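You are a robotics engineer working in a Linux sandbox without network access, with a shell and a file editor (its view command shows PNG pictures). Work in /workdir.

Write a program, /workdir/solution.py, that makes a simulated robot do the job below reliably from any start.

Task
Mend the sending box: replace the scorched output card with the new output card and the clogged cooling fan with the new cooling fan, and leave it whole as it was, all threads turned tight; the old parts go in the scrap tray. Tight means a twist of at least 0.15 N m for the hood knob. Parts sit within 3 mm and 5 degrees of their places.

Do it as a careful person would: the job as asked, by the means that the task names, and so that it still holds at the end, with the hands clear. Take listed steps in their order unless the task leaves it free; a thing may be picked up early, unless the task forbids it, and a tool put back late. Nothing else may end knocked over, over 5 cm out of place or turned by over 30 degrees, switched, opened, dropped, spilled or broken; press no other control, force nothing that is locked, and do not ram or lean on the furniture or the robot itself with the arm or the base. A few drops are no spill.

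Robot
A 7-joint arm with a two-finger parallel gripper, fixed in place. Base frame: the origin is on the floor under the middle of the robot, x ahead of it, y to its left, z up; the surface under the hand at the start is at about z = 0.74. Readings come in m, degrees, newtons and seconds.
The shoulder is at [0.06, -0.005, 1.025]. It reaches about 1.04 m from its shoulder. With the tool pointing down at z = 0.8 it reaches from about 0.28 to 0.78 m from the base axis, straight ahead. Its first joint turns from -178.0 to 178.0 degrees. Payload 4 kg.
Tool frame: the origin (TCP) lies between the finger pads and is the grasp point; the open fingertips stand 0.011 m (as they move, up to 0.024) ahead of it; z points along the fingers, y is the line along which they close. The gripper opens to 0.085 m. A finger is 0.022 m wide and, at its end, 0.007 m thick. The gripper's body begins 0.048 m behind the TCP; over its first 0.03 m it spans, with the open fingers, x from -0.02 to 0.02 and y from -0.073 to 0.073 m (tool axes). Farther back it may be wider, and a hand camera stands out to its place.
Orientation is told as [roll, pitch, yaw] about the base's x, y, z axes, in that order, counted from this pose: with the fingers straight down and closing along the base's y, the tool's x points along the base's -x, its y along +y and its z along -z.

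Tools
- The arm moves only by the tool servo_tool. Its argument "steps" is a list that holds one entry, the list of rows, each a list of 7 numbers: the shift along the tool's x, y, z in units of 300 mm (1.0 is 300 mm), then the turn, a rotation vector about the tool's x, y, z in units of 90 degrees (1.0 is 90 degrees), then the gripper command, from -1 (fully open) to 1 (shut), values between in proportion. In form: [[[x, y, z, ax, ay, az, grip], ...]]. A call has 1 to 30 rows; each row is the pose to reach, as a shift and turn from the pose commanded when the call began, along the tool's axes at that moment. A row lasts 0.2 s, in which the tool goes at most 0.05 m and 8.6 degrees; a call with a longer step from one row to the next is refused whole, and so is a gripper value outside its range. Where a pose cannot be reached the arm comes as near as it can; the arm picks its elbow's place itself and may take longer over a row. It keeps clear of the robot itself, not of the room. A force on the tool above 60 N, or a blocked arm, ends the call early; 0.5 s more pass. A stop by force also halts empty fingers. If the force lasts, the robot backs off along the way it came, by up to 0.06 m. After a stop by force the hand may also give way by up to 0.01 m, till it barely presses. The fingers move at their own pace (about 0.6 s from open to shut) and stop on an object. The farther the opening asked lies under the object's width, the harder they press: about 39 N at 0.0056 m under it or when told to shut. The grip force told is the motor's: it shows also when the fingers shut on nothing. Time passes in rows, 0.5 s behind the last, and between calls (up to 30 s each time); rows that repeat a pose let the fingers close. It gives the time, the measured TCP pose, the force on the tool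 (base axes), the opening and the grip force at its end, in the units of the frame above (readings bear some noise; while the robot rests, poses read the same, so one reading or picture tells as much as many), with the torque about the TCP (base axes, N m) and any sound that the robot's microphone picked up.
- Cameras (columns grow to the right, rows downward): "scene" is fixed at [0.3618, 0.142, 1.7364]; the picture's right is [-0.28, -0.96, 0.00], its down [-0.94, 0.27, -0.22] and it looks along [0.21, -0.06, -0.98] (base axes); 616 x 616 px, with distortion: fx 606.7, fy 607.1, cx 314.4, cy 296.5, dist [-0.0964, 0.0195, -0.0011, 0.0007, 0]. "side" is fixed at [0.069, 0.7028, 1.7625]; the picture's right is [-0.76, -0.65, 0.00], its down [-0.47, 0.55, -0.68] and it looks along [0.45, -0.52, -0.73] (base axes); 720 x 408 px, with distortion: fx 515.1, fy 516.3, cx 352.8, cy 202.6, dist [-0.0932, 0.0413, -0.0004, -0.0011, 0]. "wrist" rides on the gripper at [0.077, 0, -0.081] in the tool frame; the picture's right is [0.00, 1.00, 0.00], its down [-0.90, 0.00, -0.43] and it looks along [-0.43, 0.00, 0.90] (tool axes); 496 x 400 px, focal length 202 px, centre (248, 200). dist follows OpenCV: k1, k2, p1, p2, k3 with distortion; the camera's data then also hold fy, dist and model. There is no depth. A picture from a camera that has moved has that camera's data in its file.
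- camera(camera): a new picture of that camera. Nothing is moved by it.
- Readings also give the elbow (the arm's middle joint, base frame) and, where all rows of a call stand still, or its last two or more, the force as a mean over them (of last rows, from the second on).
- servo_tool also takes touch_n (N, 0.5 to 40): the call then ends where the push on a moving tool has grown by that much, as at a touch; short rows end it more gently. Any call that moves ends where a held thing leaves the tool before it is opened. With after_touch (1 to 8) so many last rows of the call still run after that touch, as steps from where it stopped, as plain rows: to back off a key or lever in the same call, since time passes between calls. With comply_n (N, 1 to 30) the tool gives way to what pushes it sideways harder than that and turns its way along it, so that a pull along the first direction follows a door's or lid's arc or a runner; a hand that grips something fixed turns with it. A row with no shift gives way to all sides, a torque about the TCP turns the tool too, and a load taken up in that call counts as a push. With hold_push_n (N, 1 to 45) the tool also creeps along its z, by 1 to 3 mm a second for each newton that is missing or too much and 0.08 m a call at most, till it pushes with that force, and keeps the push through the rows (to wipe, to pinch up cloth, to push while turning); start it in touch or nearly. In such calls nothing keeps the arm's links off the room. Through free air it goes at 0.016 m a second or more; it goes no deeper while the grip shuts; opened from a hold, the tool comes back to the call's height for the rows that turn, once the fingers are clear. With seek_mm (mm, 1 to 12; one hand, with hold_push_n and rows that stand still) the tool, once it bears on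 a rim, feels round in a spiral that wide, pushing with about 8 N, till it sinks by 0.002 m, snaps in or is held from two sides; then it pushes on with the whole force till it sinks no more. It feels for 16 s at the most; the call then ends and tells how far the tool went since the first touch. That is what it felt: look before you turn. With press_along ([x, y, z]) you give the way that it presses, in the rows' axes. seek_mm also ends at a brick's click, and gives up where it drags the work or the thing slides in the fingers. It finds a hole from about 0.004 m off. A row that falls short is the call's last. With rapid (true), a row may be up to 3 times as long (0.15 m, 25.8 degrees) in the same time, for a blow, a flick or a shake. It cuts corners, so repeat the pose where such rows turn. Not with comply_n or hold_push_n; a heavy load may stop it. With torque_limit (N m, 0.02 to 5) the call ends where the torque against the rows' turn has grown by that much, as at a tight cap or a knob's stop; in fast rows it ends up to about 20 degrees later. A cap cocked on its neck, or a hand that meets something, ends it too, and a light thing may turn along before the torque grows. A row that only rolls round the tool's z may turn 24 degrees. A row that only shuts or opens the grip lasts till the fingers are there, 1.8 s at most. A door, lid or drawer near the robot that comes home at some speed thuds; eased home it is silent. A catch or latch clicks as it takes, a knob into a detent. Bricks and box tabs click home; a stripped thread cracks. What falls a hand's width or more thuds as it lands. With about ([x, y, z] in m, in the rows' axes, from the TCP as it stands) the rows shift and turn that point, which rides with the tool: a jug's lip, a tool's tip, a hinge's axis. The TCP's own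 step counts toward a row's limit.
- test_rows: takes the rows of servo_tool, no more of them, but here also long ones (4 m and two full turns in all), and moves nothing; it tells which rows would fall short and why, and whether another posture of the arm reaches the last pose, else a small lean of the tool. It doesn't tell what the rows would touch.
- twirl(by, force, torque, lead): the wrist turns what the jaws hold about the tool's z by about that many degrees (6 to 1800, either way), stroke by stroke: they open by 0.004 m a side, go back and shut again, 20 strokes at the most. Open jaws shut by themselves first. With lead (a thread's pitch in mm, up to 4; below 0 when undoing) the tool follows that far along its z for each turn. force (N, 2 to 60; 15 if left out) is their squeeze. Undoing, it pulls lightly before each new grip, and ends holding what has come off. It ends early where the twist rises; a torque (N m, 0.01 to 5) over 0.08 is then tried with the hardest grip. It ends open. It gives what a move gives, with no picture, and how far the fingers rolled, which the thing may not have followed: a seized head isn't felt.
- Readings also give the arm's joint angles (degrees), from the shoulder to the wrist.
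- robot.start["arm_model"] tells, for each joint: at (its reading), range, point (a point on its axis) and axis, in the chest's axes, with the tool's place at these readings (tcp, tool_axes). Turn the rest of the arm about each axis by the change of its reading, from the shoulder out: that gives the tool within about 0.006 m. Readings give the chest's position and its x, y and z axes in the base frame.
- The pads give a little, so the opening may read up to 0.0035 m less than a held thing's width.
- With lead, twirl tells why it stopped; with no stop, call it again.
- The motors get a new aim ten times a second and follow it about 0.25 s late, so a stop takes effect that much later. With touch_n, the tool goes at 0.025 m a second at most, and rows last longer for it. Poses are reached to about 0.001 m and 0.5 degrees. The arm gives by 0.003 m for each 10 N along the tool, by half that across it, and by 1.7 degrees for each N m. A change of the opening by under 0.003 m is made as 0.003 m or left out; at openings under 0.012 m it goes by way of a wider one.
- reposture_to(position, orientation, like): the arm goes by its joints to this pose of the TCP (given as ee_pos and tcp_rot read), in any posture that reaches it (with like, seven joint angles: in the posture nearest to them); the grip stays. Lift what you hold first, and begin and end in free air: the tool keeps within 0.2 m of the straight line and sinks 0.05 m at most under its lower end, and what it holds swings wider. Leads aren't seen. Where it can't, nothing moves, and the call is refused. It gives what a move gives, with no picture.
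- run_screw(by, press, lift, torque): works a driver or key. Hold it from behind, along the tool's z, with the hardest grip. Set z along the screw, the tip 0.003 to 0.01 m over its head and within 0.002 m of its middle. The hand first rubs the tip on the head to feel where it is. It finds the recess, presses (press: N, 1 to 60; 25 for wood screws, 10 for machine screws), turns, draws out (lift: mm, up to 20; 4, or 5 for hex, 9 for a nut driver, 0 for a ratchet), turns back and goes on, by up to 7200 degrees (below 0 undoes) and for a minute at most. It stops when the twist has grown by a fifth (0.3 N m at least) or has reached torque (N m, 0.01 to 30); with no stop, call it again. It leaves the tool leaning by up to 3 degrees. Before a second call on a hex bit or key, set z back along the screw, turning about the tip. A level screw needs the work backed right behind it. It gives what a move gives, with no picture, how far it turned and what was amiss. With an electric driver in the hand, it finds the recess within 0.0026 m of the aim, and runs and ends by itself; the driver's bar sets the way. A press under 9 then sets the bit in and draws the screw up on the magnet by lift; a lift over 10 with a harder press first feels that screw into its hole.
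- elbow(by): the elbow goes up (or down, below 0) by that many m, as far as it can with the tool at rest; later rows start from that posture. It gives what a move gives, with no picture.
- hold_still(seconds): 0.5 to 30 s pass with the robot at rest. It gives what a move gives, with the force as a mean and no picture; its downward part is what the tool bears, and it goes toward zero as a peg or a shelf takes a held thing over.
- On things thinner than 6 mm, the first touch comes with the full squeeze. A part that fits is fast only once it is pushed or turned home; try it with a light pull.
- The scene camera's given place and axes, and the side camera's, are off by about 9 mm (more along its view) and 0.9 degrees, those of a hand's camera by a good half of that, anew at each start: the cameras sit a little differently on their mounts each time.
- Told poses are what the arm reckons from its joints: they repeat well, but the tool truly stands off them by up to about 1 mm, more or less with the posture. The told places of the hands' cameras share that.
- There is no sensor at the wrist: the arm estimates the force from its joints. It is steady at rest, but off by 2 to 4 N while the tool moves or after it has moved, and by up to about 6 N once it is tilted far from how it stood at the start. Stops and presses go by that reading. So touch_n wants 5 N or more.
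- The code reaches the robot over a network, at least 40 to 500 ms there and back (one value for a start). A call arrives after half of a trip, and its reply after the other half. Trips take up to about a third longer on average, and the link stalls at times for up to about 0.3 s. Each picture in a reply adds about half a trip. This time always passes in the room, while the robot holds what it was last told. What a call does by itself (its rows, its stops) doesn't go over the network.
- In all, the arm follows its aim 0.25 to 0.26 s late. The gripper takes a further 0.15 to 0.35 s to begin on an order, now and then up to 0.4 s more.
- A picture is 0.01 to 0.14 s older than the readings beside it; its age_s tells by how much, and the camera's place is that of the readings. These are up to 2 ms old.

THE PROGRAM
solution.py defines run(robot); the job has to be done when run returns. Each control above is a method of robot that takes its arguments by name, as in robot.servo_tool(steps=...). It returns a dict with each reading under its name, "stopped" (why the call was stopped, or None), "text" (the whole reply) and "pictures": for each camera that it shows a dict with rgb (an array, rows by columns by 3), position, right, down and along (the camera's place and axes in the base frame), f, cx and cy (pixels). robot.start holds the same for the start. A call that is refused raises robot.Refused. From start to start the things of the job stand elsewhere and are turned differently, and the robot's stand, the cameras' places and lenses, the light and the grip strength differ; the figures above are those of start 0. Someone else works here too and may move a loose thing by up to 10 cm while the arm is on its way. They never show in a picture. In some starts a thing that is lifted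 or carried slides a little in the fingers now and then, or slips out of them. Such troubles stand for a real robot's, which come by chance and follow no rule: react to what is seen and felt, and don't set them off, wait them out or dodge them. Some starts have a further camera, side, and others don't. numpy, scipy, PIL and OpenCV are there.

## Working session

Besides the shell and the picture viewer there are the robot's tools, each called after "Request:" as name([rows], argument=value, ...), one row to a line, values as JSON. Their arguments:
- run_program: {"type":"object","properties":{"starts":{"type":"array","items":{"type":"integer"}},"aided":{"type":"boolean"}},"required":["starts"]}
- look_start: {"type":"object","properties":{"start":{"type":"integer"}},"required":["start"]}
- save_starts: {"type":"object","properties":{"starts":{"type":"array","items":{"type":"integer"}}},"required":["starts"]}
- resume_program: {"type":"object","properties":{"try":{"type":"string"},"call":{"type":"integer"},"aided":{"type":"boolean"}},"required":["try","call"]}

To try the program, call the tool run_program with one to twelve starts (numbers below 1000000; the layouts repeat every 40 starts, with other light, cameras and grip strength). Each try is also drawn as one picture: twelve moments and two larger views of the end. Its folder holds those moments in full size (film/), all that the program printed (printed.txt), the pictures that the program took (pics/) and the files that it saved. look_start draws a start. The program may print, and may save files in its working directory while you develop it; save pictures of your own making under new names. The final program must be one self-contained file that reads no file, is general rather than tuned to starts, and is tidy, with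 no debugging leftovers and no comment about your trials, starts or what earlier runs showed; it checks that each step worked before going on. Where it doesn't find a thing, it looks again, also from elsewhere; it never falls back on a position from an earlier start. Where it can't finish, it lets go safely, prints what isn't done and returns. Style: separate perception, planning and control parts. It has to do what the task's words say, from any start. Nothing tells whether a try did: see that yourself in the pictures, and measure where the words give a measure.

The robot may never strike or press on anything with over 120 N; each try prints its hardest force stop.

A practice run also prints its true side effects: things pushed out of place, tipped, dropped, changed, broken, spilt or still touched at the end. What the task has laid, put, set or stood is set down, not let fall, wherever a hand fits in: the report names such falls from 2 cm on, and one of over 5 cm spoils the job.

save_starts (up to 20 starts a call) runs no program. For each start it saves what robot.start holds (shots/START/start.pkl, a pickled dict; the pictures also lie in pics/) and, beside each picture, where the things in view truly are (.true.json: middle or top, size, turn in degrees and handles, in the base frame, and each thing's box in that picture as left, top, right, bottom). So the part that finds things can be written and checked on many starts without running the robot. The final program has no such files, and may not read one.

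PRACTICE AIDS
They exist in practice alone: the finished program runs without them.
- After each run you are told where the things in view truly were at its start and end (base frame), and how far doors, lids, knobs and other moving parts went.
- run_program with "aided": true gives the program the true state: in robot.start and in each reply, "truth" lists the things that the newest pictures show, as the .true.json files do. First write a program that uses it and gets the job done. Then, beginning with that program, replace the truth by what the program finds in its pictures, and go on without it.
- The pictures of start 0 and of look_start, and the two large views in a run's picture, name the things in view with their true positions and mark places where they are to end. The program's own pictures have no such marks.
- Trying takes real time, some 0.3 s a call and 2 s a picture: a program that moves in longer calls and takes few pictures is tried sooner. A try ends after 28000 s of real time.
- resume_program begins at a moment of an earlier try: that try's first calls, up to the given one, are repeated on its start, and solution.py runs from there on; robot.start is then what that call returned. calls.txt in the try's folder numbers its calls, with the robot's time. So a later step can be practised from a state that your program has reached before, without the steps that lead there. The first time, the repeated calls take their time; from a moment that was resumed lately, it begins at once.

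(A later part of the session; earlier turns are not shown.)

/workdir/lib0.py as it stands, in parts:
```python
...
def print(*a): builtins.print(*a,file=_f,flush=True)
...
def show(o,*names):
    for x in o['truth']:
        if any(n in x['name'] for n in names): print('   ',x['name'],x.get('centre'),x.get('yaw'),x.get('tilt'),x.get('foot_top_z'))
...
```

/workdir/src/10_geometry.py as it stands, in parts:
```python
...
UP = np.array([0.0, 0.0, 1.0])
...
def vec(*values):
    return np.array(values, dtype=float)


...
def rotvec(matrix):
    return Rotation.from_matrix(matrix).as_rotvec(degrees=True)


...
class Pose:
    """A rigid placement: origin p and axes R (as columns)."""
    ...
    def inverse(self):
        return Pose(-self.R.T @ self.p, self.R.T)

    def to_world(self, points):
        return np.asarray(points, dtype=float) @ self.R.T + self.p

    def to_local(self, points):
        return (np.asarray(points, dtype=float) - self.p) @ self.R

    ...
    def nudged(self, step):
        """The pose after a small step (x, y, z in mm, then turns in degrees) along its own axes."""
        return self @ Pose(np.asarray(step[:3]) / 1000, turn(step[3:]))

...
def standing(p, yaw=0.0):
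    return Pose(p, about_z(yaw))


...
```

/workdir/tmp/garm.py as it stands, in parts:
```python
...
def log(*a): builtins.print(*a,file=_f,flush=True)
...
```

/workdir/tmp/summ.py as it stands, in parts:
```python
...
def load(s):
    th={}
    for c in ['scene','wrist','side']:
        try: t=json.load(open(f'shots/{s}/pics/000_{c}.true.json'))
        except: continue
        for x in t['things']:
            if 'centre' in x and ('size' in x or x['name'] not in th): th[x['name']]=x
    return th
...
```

Request:
run_program(starts=[9], aided=true)

```text
start 9: the program ran to its end; ended at 79 s after 51 calls; force stops 0; side effects: none; picture: runs/013_start9/film.png
truly, at the start (base frame, m): cooling fan middle [0.709, 0.238, 0.765], turned 99.0 degrees; sending box hood middle [0.625, 0.03, 0.787], turned -90.0 degrees; output card middle [0.6, 0.26, 0.766], turned -54.0 degrees; hood knob middle [0.625, 0.03, 0.835], turned -90.0 degrees; scrap tray top [0.63, -0.205, 0.744], turned -90.0 degrees; spares holder middle [0.6, 0.26, 0.751], turned -54.0 degrees; sending box middle [0.625, 0.03, 0.788], turned -90.0 degrees
truly, at the end (base frame, m): cooling fan middle [0.709, 0.238, 0.765], turned 99.0 degrees; sending box hood middle [0.625, 0.03, 0.787], turned -90.0 degrees; output card middle [0.6, 0.26, 0.766], turned -54.0 degrees; hood knob middle [0.625, 0.03, 0.835], turned -90.0 degrees; scrap tray top [0.63, -0.205, 0.744], turned -90.0 degrees; sending box middle [0.625, 0.03, 0.788], turned -90.0 degrees; module puller middle [0.76, 0.01, 0.772], turned 180.0 degrees; spares holder middle [0.6, 0.26, 0.751], turned -54.0 degrees; scrap tray middle [0.63, -0.205, 0.755], turned -90.0 degrees; sending box leaflet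 middle [0.919, 0.097, 0.873], turned -87.0 degrees
```

```bash
cd /workdir; cat runs/013*/log.txt | cut -c1-150
```

```text
move 8.3 p [0.6006, 0.076, 0.9404] r [0.0, -0.2, 89.9] F [1.0, -1.9, -1.5] w 0.0851 0.2 q 45.6 -76.0 
 [0, 0, 50] 9.8 err [0.38 0.3  0.8 ] [0.1, -0.2, 90.0] [1.7, -0.8, 0.1]
 [0, 0, 0] 10.8 err [0.18 0.3  0.3 ] [0.0, -0.2, 90.1] [1.7, -0.9, 0.1]
 [0, 0, 0] 11.8 err [0.28 0.4  0.4 ] [0.0, -0.2, 90.1] [1.8, -0.9, 0.2]
 [0, 0, 0] 12.8 err [0.28 0.3  0.4 ] [0.0, -0.2, 90.1] [1.7, -0.9, 0.1]
 [0, 0, 0] 15.6 err [0.18 0.4  0.4 ] [0.0, -0.2, 90.1] [1.8, -0.9, 0.1]
 [0.3, 0, 0] 16.6 err [-0.12  0.3   0.4 ] [0.0, -0.2, 90.1] [1.7, -0.8, 0.2]
 [0.3, 0, 0] 17.6 err [ 0.48 -0.    0.3 ] [0.0, -0.2, 90.1] [1.1, 0.2, -0.5]
 [0.3, 0, 0] 18.6 err [0.18 0.1  0.5 ] [0.0, -0.2, 90.1] [1.2, 0.2, -0.5]
 [0.3, 0, 0] 19.6 err [-0.12 -0.    0.4 ] [0.0, -0.2, 90.1] [1.2, 0.2, -0.6]
 [0.3, 0, 0] 20.7 err [-0.42 -0.    0.4 ] [0.0, -0.2, 90.1] [1.2, 0.3, -0.6]
 [0.3, 0, 0] 21.7 err [0.58 0.9  0.29] [0.0, -0.2, 90.0] [2.4, -0.6, -2.4]
 [-0.3, 0, 0] 22.7 err [0.78 0.8  0.29] [0.0, -0.2, 90.1] [2.4, -0.5, -2.3]
 [-0.3, 0, 0] 23.7 err [0.18 1.1  0.4 ] [0.0, -0.2, 90.1] [2.4, 0.3, -2.0]
 [-0.3, 0, 0] 24.6 err [0.58 1.   0.3 ] [0.0, -0.2, 90.1] [2.4, 0.2, -2.0]
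 [-0.3, 0, 0] 25.6 err [ 0.38 -0.    0.6 ] [0.0, -0.2, 90.1] [0.8, -1.6, -1.0]
 [-0.3, 0, 0] 26.8 err [0.28 0.1  0.5 ] [0.0, -0.2, 90.0] [1.4, -2.0, -0.4]
 [-0.3, 0, 0] 27.9 err [-0.02  0.4   0.4 ] [0.0, -0.2, 90.1] [1.8, -1.5, -0.9]
 [0, 0.3, 0] 29.0 err [-0.02  0.1   0.4 ] [0.0, -0.2, 90.1] [1.7, -1.6, -0.9]
 [0, 0.3, 0] 30.0 err [0.38 0.7  0.2 ] [0.0, -0.2, 90.1] [1.0, -1.9, -0.2]
 [0, 0.3, 0] 31.1 err [0.38 0.3  0.2 ] [0.0, -0.2, 90.1] [1.0, -1.9, -0.2]
 [0, 0.3, 0] 32.0 err [ 0.38 -0.    0.2 ] [0.0, -0.2, 90.1] [1.1, -2.0, -0.2]
 [0, 0.3, 0] 33.2 err [ 0.38 -0.3   0.2 ] [0.0, -0.2, 90.1] [1.0, -2.0, -0.1]
 [0, 0.3, 0] 34.2 err [0.68 0.6  0.4 ] [0.0, -0.2, 90.1] [2.4, -1.2, -1.1]
 [0, -0.3, 0] 35.2 err [0.68 0.9  0.5 ] [0.0, -0.2, 90.1] [2.3, -1.3, -1.1]
 [0, -0.3, 0] 36.3 err [0.28 0.1  0.4 ] [0.0, -0.2, 90.1] [1.6, -0.2, -1.8]
 [0, -0.3, 0] 37.4 err [0.28 0.5  0.3 ] [0.0, -0.2, 90.1] [1.7, -0.2, -1.7]
 [0, -0.3, 0] 38.4 err [0.28 0.8  0.4 ] [0.0, -0.2, 90.1] [1.7, -0.2, -1.7]
 [0, -0.3, 0] 39.4 err [0.28 1.1  0.4 ] [0.0, -0.2, 90.1] [1.7, -0.2, -1.8]
 [0, -0.3, 0] 40.4 err [-0.12  0.3   0.5 ] [0.0, -0.2, 90.1] [2.5, -0.7, -1.1]
 [0, 0, 1] 41.3 err [0.18 0.4  0.6 ] [0.0, -0.2, 90.1] [2.6, -1.9, -1.0]
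 [0, 0, 1] 42.4 err [-0.02  0.3   0.5 ] [0.1, -0.2, 90.1] [2.4, -1.6, -0.5]
 [0, 0, 1] 43.4 err [0.09 0.4  0.8 ] [0.1, -0.2, 90.1] [1.0, -2.8, -1.5]
 [0, 0, 1] 44.4 err [0.09 0.5  0.6 ] [0.0, -0.2, 90.1] [1.2, -1.5, -1.4]
 [0, 0, 1] 45.4 err [0.09 0.4  0.6 ] [0.0, -0.2, 90.1] [1.2, -2.2, -0.7]
 [0, 0, 1] 46.4 err [0.3 0.5 0.7] [0.0, -0.2, 90.1] [2.0, -1.7, -0.1]
 [0, 0, 1] 47.4 err [ 0.3  0.6 -0.1] [0.0, -0.2, 90.1] [2.1, -1.6, 0.0]
 [0, 0, 1] 48.4 err [0.2 0.3 0.3] [0.0, -0.2, 90.1] [3.3, -0.6, -0.2]
 [0, 0, -8] 50.0 err [0.38 0.4  0.2 ] [0.0, -0.2, 90.1] [0.9, -2.1, -1.5]
 [0, 0, 8] 52.4 err [0.3 0.6 0.1] [0.1, -0.2, 90.1] [2.2, -0.7, -1.4]
 [0, 0, -8] 54.1 err [0.28 0.6  0.1 ] [0.0, -0.2, 90.1] [2.2, -0.2, -1.4]
 [0, 0, 8] 56.5 err [0.2 0.9 0.1] [0.1, -0.2, 90.1] [1.6, -1.8, -1.9]
 [0, 0, -8] 58.1 err [ 0.47  0.5  -0.2 ] [0.0, -0.2, 90.1] [0.9, -1.1, -1.3]
 [0, 0, 8] 60.5 err [0.1 0.6 0.4] [0.1, -0.2, 90.1] [0.9, -0.7, -1.2]
 [0, 0, -8] 63.0 err [0.18 0.6  0.5 ] [0.0, -0.2, 90.1] [1.9, 0.2, -2.1]
 [0, 0, 8] 66.5 err [0.51 0.8  0.6 ] [0.0, -0.2, 90.1] [2.2, -1.8, -0.7]
 [0, 0, -8] 69.2 err [0.18 0.3  1.  ] [0.0, -0.2, 90.0] [1.6, -0.4, -2.4]
 [0, 0, 8] 72.7 err [ 0.   0.2 -0.1] [0.0, -0.2, 90.1] [2.0, -1.6, 0.5]
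 [0, 0, -8] 75.3 err [0.28 0.5  0.8 ] [0.0, -0.2, 90.1] [1.3, -0.3, -1.5]
 [0, 0, 8] 78.7 err [0.21 0.5  0.6 ] [0.0, -0.2, 90.1] [2.1, -0.7, -0.2]
```

```bash
cd /workdir
cat > src/20_shapes.py <<'E'
# ======================================================================
# Shapes of the things (m). Each thing's origin is the middle of its foot.
# ======================================================================

class Prism:
    """An upright convex prism whose outline shows as a step in one colour feature."""

    def __init__(self, corners, low, high, feature=None):
        corners = np.asarray(corners, dtype=float)
        count = len(corners)
        sides = np.roll(corners, -1, axis=0) - corners
        outward = np.c_[sides[:, 1], -sides[:, 0], np.zeros(count)]
        outward /= np.linalg.norm(outward, axis=1, keepdims=True)
        self.feature = feature
        self.points = np.r_[np.c_[corners, np.full(count, low)], np.c_[corners, np.full(count, high)]]
        self.normals = np.r_[outward, [-UP, UP]]
        self.offsets = np.r_[np.sum(outward[:, :2] * corners, axis=1), -low, high]
        edges = []
        for i in range(count):
            j = (i + 1) % count
            edges += [(i, j, i, count), (count + i, count + j, i, count + 1), (j, count + j, i, j)]
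        self.edges = np.array(edges)

    def outline(self, eye):
        """Ends of the edges that bound the prism as seen from eye."""
        facing = self.normals @ eye > self.offsets
        rim = self.edges[facing[self.edges[:, 2]] != facing[self.edges[:, 3]]]
        return self.points[rim[:, 0]], self.points[rim[:, 1]]

    def hides(self, eye, points, grown=0.0):
        """Which of the points lie in or behind the prism as seen from eye."""
        room = self.offsets + grown - self.normals @ eye
        rate = (points - eye) @ self.normals.T
        with np.errstate(divide="ignore", invalid="ignore"):
            crossing = room / rate
        enter = np.where(rate < 0, crossing, 0.0).max(axis=1)
        leave = np.where(rate > 0, crossing, 1.0).min(axis=1)
        return np.maximum(enter, 0.0) < np.minimum(leave, 1.0)

    def distance(self, points):
        """A lower bound of each point's distance to the prism, negative inside."""
        return (points @ self.normals.T - self.offsets).max(axis=1)


def block(width, length, low, high, feature=None, at=(0.0, 0.0)):
    corners = vec((-1, -1), (1, -1), (1, 1), (-1, 1)) * (width / 2, length / 2) + at
    return Prism(corners, low, high, feature)


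def cylinder(radius, low, high, feature=None, at=(0.0, 0.0), sides=24):
    angles = np.arange(sides) * 2 * np.pi / sides
    return Prism(radius * np.c_[np.cos(angles), np.sin(angles)] + at, low, high, feature)


def fingertip_lead(opening):
    """How far the fingertips stand ahead of the grasp point; they swing forward as they close."""
    return float(np.sqrt(0.05715 ** 2 - (opening / 2 - 0.0053) ** 2)) - 0.0327


def hand_shape(opening):
    """Blocks in the tool frame that enclose the fingers and the gripper's body."""
    tip, half = fingertip_lead(opening), opening / 2
    parts = [block(0.076, 0.146, -0.20, -0.078), block(0.040, 0.146, -0.078, -0.048)]
    for side in (-1, 1):
        for width, inner, outer, low, high in ((0.022, 0.0, 0.008, tip - 0.038, tip),
                                               (0.016, 0.0, 0.018, tip - 0.038, tip - 0.008),
                                               (0.040, 0.0, 0.032, -0.048, tip - 0.034),
                                               (0.036, 0.0, 0.052, -0.048, tip - 0.042)):
            outer = min(half + outer, 0.075)
            parts.append(block(width, outer - half - inner, low, high,
                               at=(0.0, side * (half + inner + outer) / 2)))
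    return parts


E
cat > src/30_vision.py <<'E'
# ======================================================================
# Perception: pictures and the fitting of shapes to them
# ======================================================================

CAMERA_TILT = np.radians(25.5)
CAMERA_MOUNT = Pose((0.077, 0.0, -0.081),
                    np.c_[(0, 1, 0), (-np.cos(CAMERA_TILT), 0, -np.sin(CAMERA_TILT)),
                          (-np.sin(CAMERA_TILT), 0, np.cos(CAMERA_TILT))])
FEATURES = {"dark": vec(-1, -1, -1) / 3, "bright": vec(1, 1, 1) / 3, "blue": vec(-1, 0, 1),
            "yellow": vec(0.5, 0.5, -1), "green": vec(-1, 1.5, -0.5), "red": vec(1, -0.5, -0.5)}


class Picture:
    """A camera's picture, with colours scaled so that the bench reads as grey 1."""

    def __init__(self, data, opening=None, mount_error=Pose()):
        axes = Rotation.from_matrix(np.c_[data["right"], data["down"], data["along"]]).as_matrix()
        self.told = Pose(data["position"], axes)
        self.eye = self.told @ mount_error
        self.tool = None if opening is None else self.told @ CAMERA_MOUNT.inverse()
        self.opening = opening
        self.focal = vec(data["f"], data.get("fy", data["f"]))
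        self.centre = vec(data["cx"], data["cy"]) - 0.5
        self.distortion = np.asarray(data.get("dist", np.zeros(5)), dtype=float)
        rgb = np.asarray(data["rgb"], dtype=np.float32)
        self.rgb = rgb / self._grey(rgb)
        self.size = vec(rgb.shape[1], rgb.shape[0])
        self._features = {}

    @staticmethod
    def _grey(rgb):
        pixels = rgb[::4, ::4].reshape(-1, 3) + 1
        level = pixels.mean(axis=1)
        pixels = pixels[level > 0.5 * np.percentile(level, 80)]
        tint = np.log(pixels / pixels.mean(axis=1, keepdims=True))
        usual = np.zeros(3)
        for spread in (0.35, 0.2, 0.1):
            near = np.linalg.norm(tint - usual, axis=1) < spread
            if near.sum() > 50:
                usual, chosen = np.median(tint[near], axis=0), pixels[near]
            elif spread == 0.35:
                chosen = pixels
        return np.median(chosen, axis=0).astype(np.float32)

    def feature(self, name):
        if name not in self._features:
            self._features[name] = self.rgb @ FEATURES[name].astype(np.float32)
        return self._features[name]

    def pixels(self, points):
        """Where points given in the camera's frame show."""
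        flat = points[:, :2] / np.maximum(points[:, 2:], 1e-3)
        if self.distortion.any():
            k1, k2, p1, p2, k3 = self.distortion
            x, y = np.clip(flat, -1.2, 1.2).T
            r2 = x * x + y * y
            radial = 1 + r2 * (k1 + r2 * (k2 + r2 * k3))
            flat = np.c_[x * radial + 2 * p1 * x * y + p2 * (r2 + 2 * x * x),
                         y * radial + p1 * (r2 + 2 * y * y) + 2 * p2 * x * y]
        return flat * self.focal + self.centre

    def project(self, points):
        return self.pixels(self.eye.to_local(np.atleast_2d(points)))

    def on_level(self, pixels, z):
        """The points at height z that show at these pixels."""
        flat = (np.atleast_2d(pixels) - self.centre) / self.focal
        if self.distortion.any():
            flat = cv2.undistortPoints(flat[:, None], np.eye(3), self.distortion)[:, 0]
        rays = np.c_[flat, np.ones(len(flat))] @ self.eye.R.T
        return self.eye.p + rays * ((z - self.eye.p[2]) / np.minimum(rays[:, 2:], -1e-3))

    def within(self, pixels, border=3):
        return np.all((pixels >= border) & (pixels <= self.size - 1 - border), axis=1)

    def behind_hand(self, points, grown=0.001):
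        """Which points of the room the robot's own hand hides from its camera."""
        hidden = np.zeros(len(points), dtype=bool)
        if self.tool is not None:
            eye, points = self.tool.to_local(self.eye.p), self.tool.to_local(points)
            for part in hand_shape(self.opening):
                hidden |= part.hides(eye, points, grown)
        return hidden

    def shows(self, points, covers=()):
        """Which points of the room are in the picture and behind neither the hand nor the covers."""
        local = self.eye.to_local(points)
        seen = (local[:, 2] > 0.02) & self.within(self.pixels(local)) & ~self.behind_hand(points)
        for shape, pose in covers:
            eye, inside = pose.to_local(self.eye.p), pose.to_local(points)
            for part in shape:
                seen &= ~part.hides(eye, inside, 0.001)
        return seen

    @staticmethod
    def sample(image, pixels):
        pixels = np.asarray(pixels, dtype=float)
        return ndimage.map_coordinates(image, [pixels[..., 1], pixels[..., 0]], order=1, mode="nearest")

    def colours(self, points):
        pixels = self.project(points)
        return np.stack([self.sample(self.rgb[..., c], pixels) for c in range(3)], axis=-1)


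def outline_points(picture, shape, pose, covers=(), spacing=3.0):
    """Visible points on a shape's outline: (points in its frame, pixels, inward normals, features)."""
    eye = pose.to_local(picture.eye.p)
    points, pixels, normals, features = [np.zeros((0, 3))], [np.zeros((0, 2))], [np.zeros((0, 2))], []
    for part in shape:
        if part.feature is None:
            continue
        starts, ends = part.outline(eye)
        a, b = picture.project(pose.to_world(starts)), picture.project(pose.to_world(ends))
        lengths = np.minimum(np.linalg.norm(b - a, axis=1), 500.0)
        counts = np.maximum(lengths / spacing, 1).astype(int)
        edge = np.repeat(np.arange(len(counts)), counts)
        share = (np.arange(len(edge)) - np.repeat(np.cumsum(counts) - counts, counts) + 0.5) / counts[edge]
        at = starts[edge] + (ends - starts)[edge] * share[:, None]
        along = (b - a)[edge] / np.maximum(lengths[edge], 1e-6)[:, None]
        inward = along[:, ::-1] * (1, -1)
        where = picture.project(pose.to_world(at))
        middle = picture.project(pose.to_world(part.points.mean(axis=0)))
        inward *= np.sign(np.sum((middle - where) * inward, axis=1))[:, None]
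        keep = picture.shows(pose.to_world(at), covers)
        for other in shape:
            if other is not part:
                keep &= ~other.hides(eye, at + 0.0008 * (eye - at) / np.linalg.norm(eye - at, axis=1)[:, None], 0.0003)
        points.append(at[keep])
        pixels.append(where[keep])
        normals.append(inward[keep])
        features += [part.feature] * int(keep.sum())
    return np.vstack(points), np.vstack(pixels), np.vstack(normals), np.array(features)


def edge_offsets(picture, pixels, normals, features, reach):
    """For each outline pixel: how far inward its feature rises most steeply, and by how much."""
    pitch = 0.5
    steps = np.arange(-reach - 1.5, reach + 1.5 + pitch / 2, pitch)
    along = normals[:, ::-1] * (1, -1)
    profiles = np.zeros((len(pixels), len(steps)))
    for name in set(features):
        rows = features == name
        line = pixels[rows, None] + steps[None, :, None] * normals[rows, None]
        profiles[rows] = np.mean([picture.sample(picture.feature(name), line + side * along[rows, None])
                                  for side in (-1.0, 0.0, 1.0)], axis=0)
    slope = ndimage.gaussian_filter1d(profiles, 0.7 / pitch, axis=1, order=1, mode="nearest") / pitch
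    peaks = (slope[:, 1:-1] >= slope[:, :-2]) & (slope[:, 1:-1] > slope[:, 2:])
    inner = steps[1:-1]
    score = np.where(peaks & (np.abs(inner) <= reach), slope[:, 1:-1], 0.0) * np.exp(-0.5 * (inner / reach) ** 2)
    best = score.argmax(axis=1)
    rows = np.arange(len(pixels))
    before, peak, after = (slope[rows, best + k] for k in range(3))
    offset = inner[best] + pitch * 0.5 * (before - after) / np.minimum(before - 2 * peak + after, -1e-9)
    found = score[rows, best] > 0
    return np.where(found, offset, 0.0), np.where(found, peak, 0.0)


class Fit:
    """Result of a fit: the parameters, the share of the outline that was found, and its length."""

    def __init__(self, x, support, count, spread):
        self.x, self.support, self.count, self.spread = x, support, count, spread
        self.pose = None


def fit_outline(pictures, shape, place, doubt, reaches, covers=(), mount=None):
    """Fit parameters x so that the shape at place(x, picture) lies on the pictures' edges.

    doubt holds how far each parameter may well be from 0; reaches are the search widths in pixels
    of the successive rounds. With mount, mount(x) is the hand camera's place on its mount.
    """
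    doubt = np.asarray(doubt, dtype=float)
    x, weakest = np.zeros(len(doubt)), 0.02
    support, count, spread = 0.0, 0, doubt

    def seen_from_eye(x, picture):
        eye = picture.eye if mount is None else picture.told @ mount(x)
        return eye.inverse() @ place(x, picture)

    for reach in reaches:
        matches, count = [], 0
        for picture in pictures:
            if mount is not None:
                picture.eye = picture.told @ mount(x)
            points, pixels, normals, features = outline_points(picture, shape, place(x, picture), covers)
            if len(points):
                offset, strength = edge_offsets(picture, pixels, normals, features, reach)
                weight = np.clip((strength - weakest) / 0.05, 0.0, 1.0)
                matches.append((picture, points, normals, np.sum(pixels * normals, axis=1) + offset, weight))
                count += len(points)
        if count < 8:
            return Fit(x, 0.0, count, doubt)
        weights = np.concatenate([match[4] for match in matches])

        def misses(x):
            return np.concatenate([
                np.sum(picture.pixels(seen_from_eye(x, picture).to_world(points)) * normals, axis=1) - goal
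                for picture, points, normals, goal, _ in matches])

        scale = max(0.5, reach / 4)
        miss = misses(x)
        slopes = np.stack([(misses(x + 0.01 * axis) - miss) / 0.01 for axis in np.eye(len(x))], axis=1)
        step = np.zeros(len(x))
        for width in (4 * scale, 2 * scale, scale, scale, scale):
            trust = weights / (1 + ((miss + slopes @ step) / width) ** 2) ** 2 / (2 * scale) ** 2
            normal = slopes.T @ (slopes * trust[:, None]) + np.diag(doubt ** -2.0)
            step = -np.linalg.solve(normal, slopes.T @ (trust * miss) + x / doubt ** 2)
        x = x + step
        support = float(np.mean((np.abs(miss + slopes @ step) < 1.0) & (weights > 0.2)))
        spread = np.sqrt(np.diag(np.linalg.inv(normal)))
    return Fit(x, support, count, spread)


E
cat > dev.py <<'E'
import glob,pickle,json,sys,os
for f in sorted(glob.glob('/workdir/src/*.py')): exec(compile(open(f).read(),f,'exec'))
def loadpk(f,C=None):
    s=pickle.load(open(f,'rb')); p=Picture(s['pic'],s['width'] if 'dist' not in s['pic'] else None,C or Pose()); p.raw=s['pic']['rgb']; p.truth=s.get('truth'); p.name='/'.join(f.split('/')[-2:])[:-4]; p.s=s
    return p
def tr(p,name,near=None):
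    c=[x for x in p.truth if x['name']==name and 'centre' in x]
    if near is not None and c: return min(c,key=lambda x:np.linalg.norm(x['centre']-near))
    return c[0] if c else None
def draw(p,items,sc=3,crop=None,hand=False,gain=None):
    im=np.clip(p.rgb[:,:,::-1]*(gain or 150),0,255).astype(np.uint8)
    im=cv2.resize(im,None,fx=sc,fy=sc,interpolation=cv2.INTER_CUBIC)
    for shape,pose in items:
        pts,px,n,f=outline_points(p,shape,pose)
        if len(px):
            off,st=edge_offsets(p,px,n,f,2)
            for q,o,s in zip(px,off,st): cv2.circle(im,tuple(np.round(((q+0.5)*sc-0.5)*16).astype(int)),14,(0,255,0) if abs(o)<1 and s>0.03 else (0,0,255),-1,cv2.LINE_AA,4)
    if hand:
        for part in hand_shape(p.opening)[1:]:
            a,b=part.outline(p.tool.to_local(p.eye.p))
            for u,v in zip(p.project(p.tool.to_world(a)),p.project(p.tool.to_world(b))): cv2.line(im,tuple(((u+.5)*sc).astype(int)),tuple(((v+.5)*sc).astype(int)),(255,255,0),1)
    if crop is not None: x0,y0,x1,y1=crop; im=im[int(y0*sc):int(y1*sc),int(x0*sc):int(x1*sc)]
    im=np.ascontiguousarray(im); cv2.putText(im,getattr(p,'name',''),(4,14),0,0.45,(0,255,255),1)
    return im
def tile(ims,cols,out='/workdir/tmp/a.png'):
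    H=max(i.shape[0] for i in ims); W=max(i.shape[1] for i in ims)
    ims=[cv2.copyMakeBorder(i,0,H-i.shape[0],0,W-i.shape[1],0) for i in ims]
    while len(ims)%cols: ims.append(np.zeros_like(ims[0]))
    cv2.imwrite(out,np.vstack([np.hstack(ims[i:i+cols]) for i in range(0,len(ims),cols)]))
np.set_printoptions(precision=3,suppress=True,linewidth=160)
E
cat > tmp/t1.py <<'E'
exec(open('/workdir/dev.py').read())
import time
for s in (1,9,11,12):
    P=[loadpk(f) for f in sorted(glob.glob(f'runs/012_start{s}/*_cal.pkl'))]
    p=P[0]; T=Pose(p.s['p'],p.s['R']); m=T.inverse()@p.told; print('mount',m.p*1000,rotvec(CAMERA_MOUNT.R.T@m.R))
    h=tr(p,'sending box hood'); B=standing([*h['centre'][:2],0.74],h['yaw']+90)
    shape=[block(0.128,0.188,0,0.007,'dark'),block(0.12,0.18,0.007,0.075,'blue'),block(0.03,0.10,0.075,0.087,'dark'),cylinder(0.014,0.087,0.104,'yellow')]
    t=time.time()
    f=fit_outline(P,shape,lambda x,p:B.nudged([*x[:3],0,0,x[3]]),[10,10,0.3,3,6,6,6,1,1,1],[20,12,8,4,2,2],mount=lambda x:Pose().nudged(x[4:]))
    print(s,f.x,f.support,f.count,f.spread,time.time()-t)
    if s==1: tile([draw(p,[(shape,B.nudged([*f.x[:3],0,0,f.x[3]]))],2,hand=True) for p in (P[1],P[5])],2)
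E
python3 tmp/t1.py
```

```text
mount [ 77.101  -0.835 -81.038] [ 0.023 -0.039  0.056]
1 [ 0.137  0.823 -1.83  -0.715 -3.155 -0.128  8.449  0.213 -0.827  0.316] 0.8945297127115309 2541 [0.034 0.034 0.145 0.07  0.215 0.192 0.124 0.054 0.067 0.059] 0.39617204666137695
mount [ 76.063  -0.218 -81.233] [ 0.178  0.005 -0.055]
9 [ 1.231 -0.067 -1.107 -0.167  1.471 -2.086 -2.533 -0.095  0.018  0.164] 0.8766501650165016 2424 [0.036 0.039 0.169 0.083 0.27  0.199 0.147 0.056 0.079 0.064] 0.4207420349121094
mount [ 77.503   0.101 -81.136] [ 0.055  0.035 -0.176]
11 [-1.131 -0.502 -1.624 -0.242 -1.604 -1.244 -4.334 -0.139 -0.446  0.137] 0.9229112833763996 2322 [0.033 0.037 0.176 0.081 0.226 0.206 0.156 0.056 0.066 0.074] 0.3959052562713623
mount [ 76.231  -0.528 -80.699] [0.059 0.018 0.039]
12 [ 0.988  1.452 -0.931 -0.117  0.241 -7.834 -8.248 -0.32   0.223  0.086] 0.9000846740050804 2362 [0.038 0.043 0.178 0.082 0.272 0.21  0.161 0.059 0.078 0.064] 0.3897514343261719
```

View /workdir/tmp/a.png

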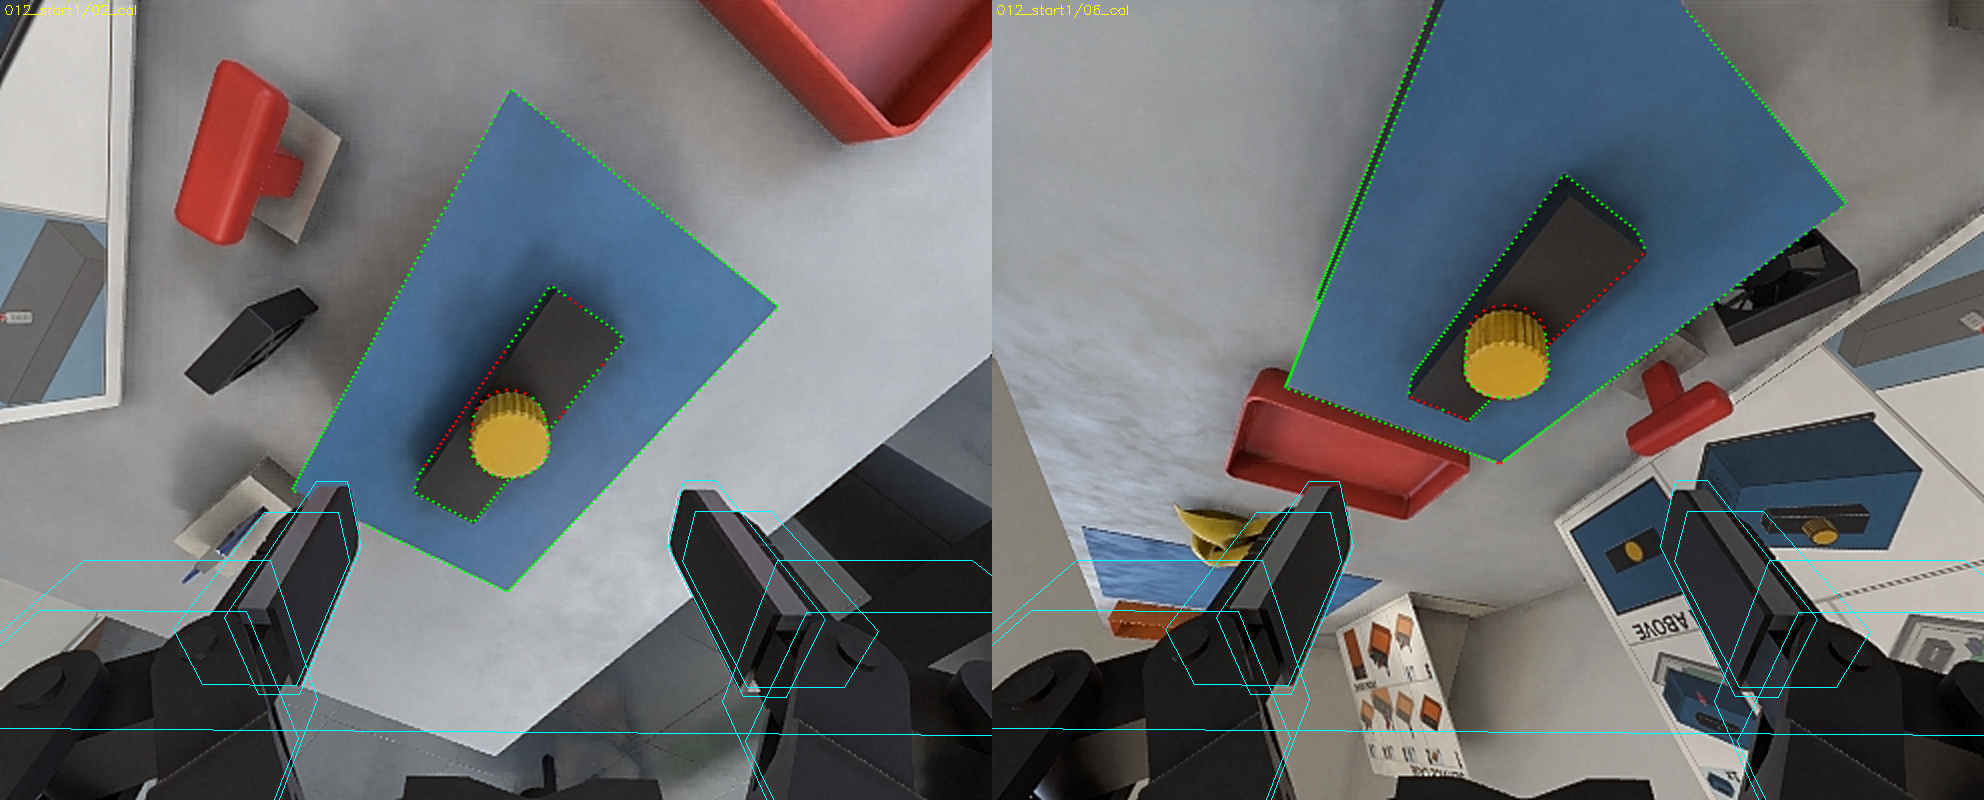

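```bash
cd /workdir && ls -la . src tmp runs
```

```text
.:
total 56
drwxr-xr-x  9 agent agent 4096 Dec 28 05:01 .
drwxr-xr-x 22 root  root  4096 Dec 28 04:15 ..
drwxr-xr-x  2 agent agent 4096 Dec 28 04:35 __pycache__
-rw-r--r--  1 agent agent 1979 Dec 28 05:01 dev.py
-rw-r--r--  1 agent agent 2749 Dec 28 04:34 lib0.py
drwxr-xr-x  2 agent agent 4096 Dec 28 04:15 pics
drwxr-xr-x 16 agent agent 4096 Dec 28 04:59 runs
drwxr-xr-x 42 agent agent 4096 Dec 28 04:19 shots
-rw-r--r--  1 agent agent 7476 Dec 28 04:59 solution.py
drwxr-xr-x  2 agent agent 4096 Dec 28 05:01 src
drwxr-xr-x  3 agent agent 4096 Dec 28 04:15 start0
drwxr-xr-x  2 agent agent 4096 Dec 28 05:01 tmp

runs:
total 64
drwxr-xr-x 16 agent agent 4096 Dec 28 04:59 .
drwxr-xr-x  9 agent agent 4096 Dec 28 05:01 ..
drwxr-xr-x  4 agent agent 4096 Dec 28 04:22 003_start0
drwxr-xr-x  4 agent agent 4096 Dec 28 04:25 004_start0
drwxr-xr-x  4 agent agent 4096 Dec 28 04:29 005_start0
drwxr-xr-x  4 agent agent 4096 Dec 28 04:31 006_start0
drwxr-xr-x  4 agent agent 4096 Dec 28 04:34 007_start0
drwxr-xr-x  4 agent agent 4096 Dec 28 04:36 008_start0
drwxr-xr-x  4 agent agent 4096 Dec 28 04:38 009_start0
drwxr-xr-x  4 agent agent 4096 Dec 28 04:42 010_start0
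drwxr-xr-x  4 agent agent 4096 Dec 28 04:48 011_start0
drwxr-xr-x  4 agent agent 4096 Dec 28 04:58 012_start1
drwxr-xr-x  4 agent agent 4096 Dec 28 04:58 012_start11
drwxr-xr-x  4 agent agent 4096 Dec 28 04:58 012_start12
drwxr-xr-x  4 agent agent 4096 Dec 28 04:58 012_start9
drwxr-xr-x  4 agent agent 4096 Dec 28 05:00 013_start9

src:
total 32
drwxr-xr-x 2 agent agent  4096 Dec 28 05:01 .
drwxr-xr-x 9 agent agent  4096 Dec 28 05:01 ..
-rw-r--r-- 1 agent agent   418 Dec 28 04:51 00_head.py
-rw-r--r-- 1 agent agent  2949 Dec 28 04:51 10_geometry.py
-rw-r--r-- 1 agent agent  3592 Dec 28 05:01 20_shapes.py
-rw-r--r-- 1 agent agent 10495 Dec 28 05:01 30_vision.py

tmp:
total 18532
drwxr-xr-x 2 agent agent    4096 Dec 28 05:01 .
drwxr-xr-x 9 agent agent    4096 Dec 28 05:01 ..
-rw-r--r-- 1 agent agent 1830163 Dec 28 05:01 a.png
-rw-r--r-- 1 agent agent  550546 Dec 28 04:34 b.png
-rw-r--r-- 1 agent agent     530 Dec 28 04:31 crop.py
-rw-r--r-- 1 agent agent     864 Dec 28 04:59 exp.py
-rw-r--r-- 1 agent agent    3245 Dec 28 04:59 garm.py
-rw-r--r-- 1 agent agent    8249 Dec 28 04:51 gather.py
-rw-r--r-- 1 agent agent     868 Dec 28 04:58 held.py
-rw-r--r-- 1 agent agent 2737934 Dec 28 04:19 m0.png
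-rw-r--r-- 1 agent agent 2558924 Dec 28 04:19 m16.png
-rw-r--r-- 1 agent agent 2435575 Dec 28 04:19 m24.png
-rw-r--r-- 1 agent agent 2617435 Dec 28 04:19 m32.png
-rw-r--r-- 1 agent agent 2584384 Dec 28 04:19 m8.png
-rw-r--r-- 1 agent agent 3582510 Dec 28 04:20 mm.png
-rw-r--r-- 1 agent agent     415 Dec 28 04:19 mont.py
-rw-r--r-- 1 agent agent     368 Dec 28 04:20 mont2.py
-rw-r--r-- 1 agent agent     590 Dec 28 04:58 pk.py
-rwxr-xr-x 1 agent agent     217 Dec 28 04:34 pr.sh
-rw-r--r-- 1 agent agent    1115 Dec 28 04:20 summ.py
-rw-r--r-- 1 agent agent     823 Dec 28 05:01 t1.py
-rw-r--r-- 1 agent agent     608 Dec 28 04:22 tile.py
```

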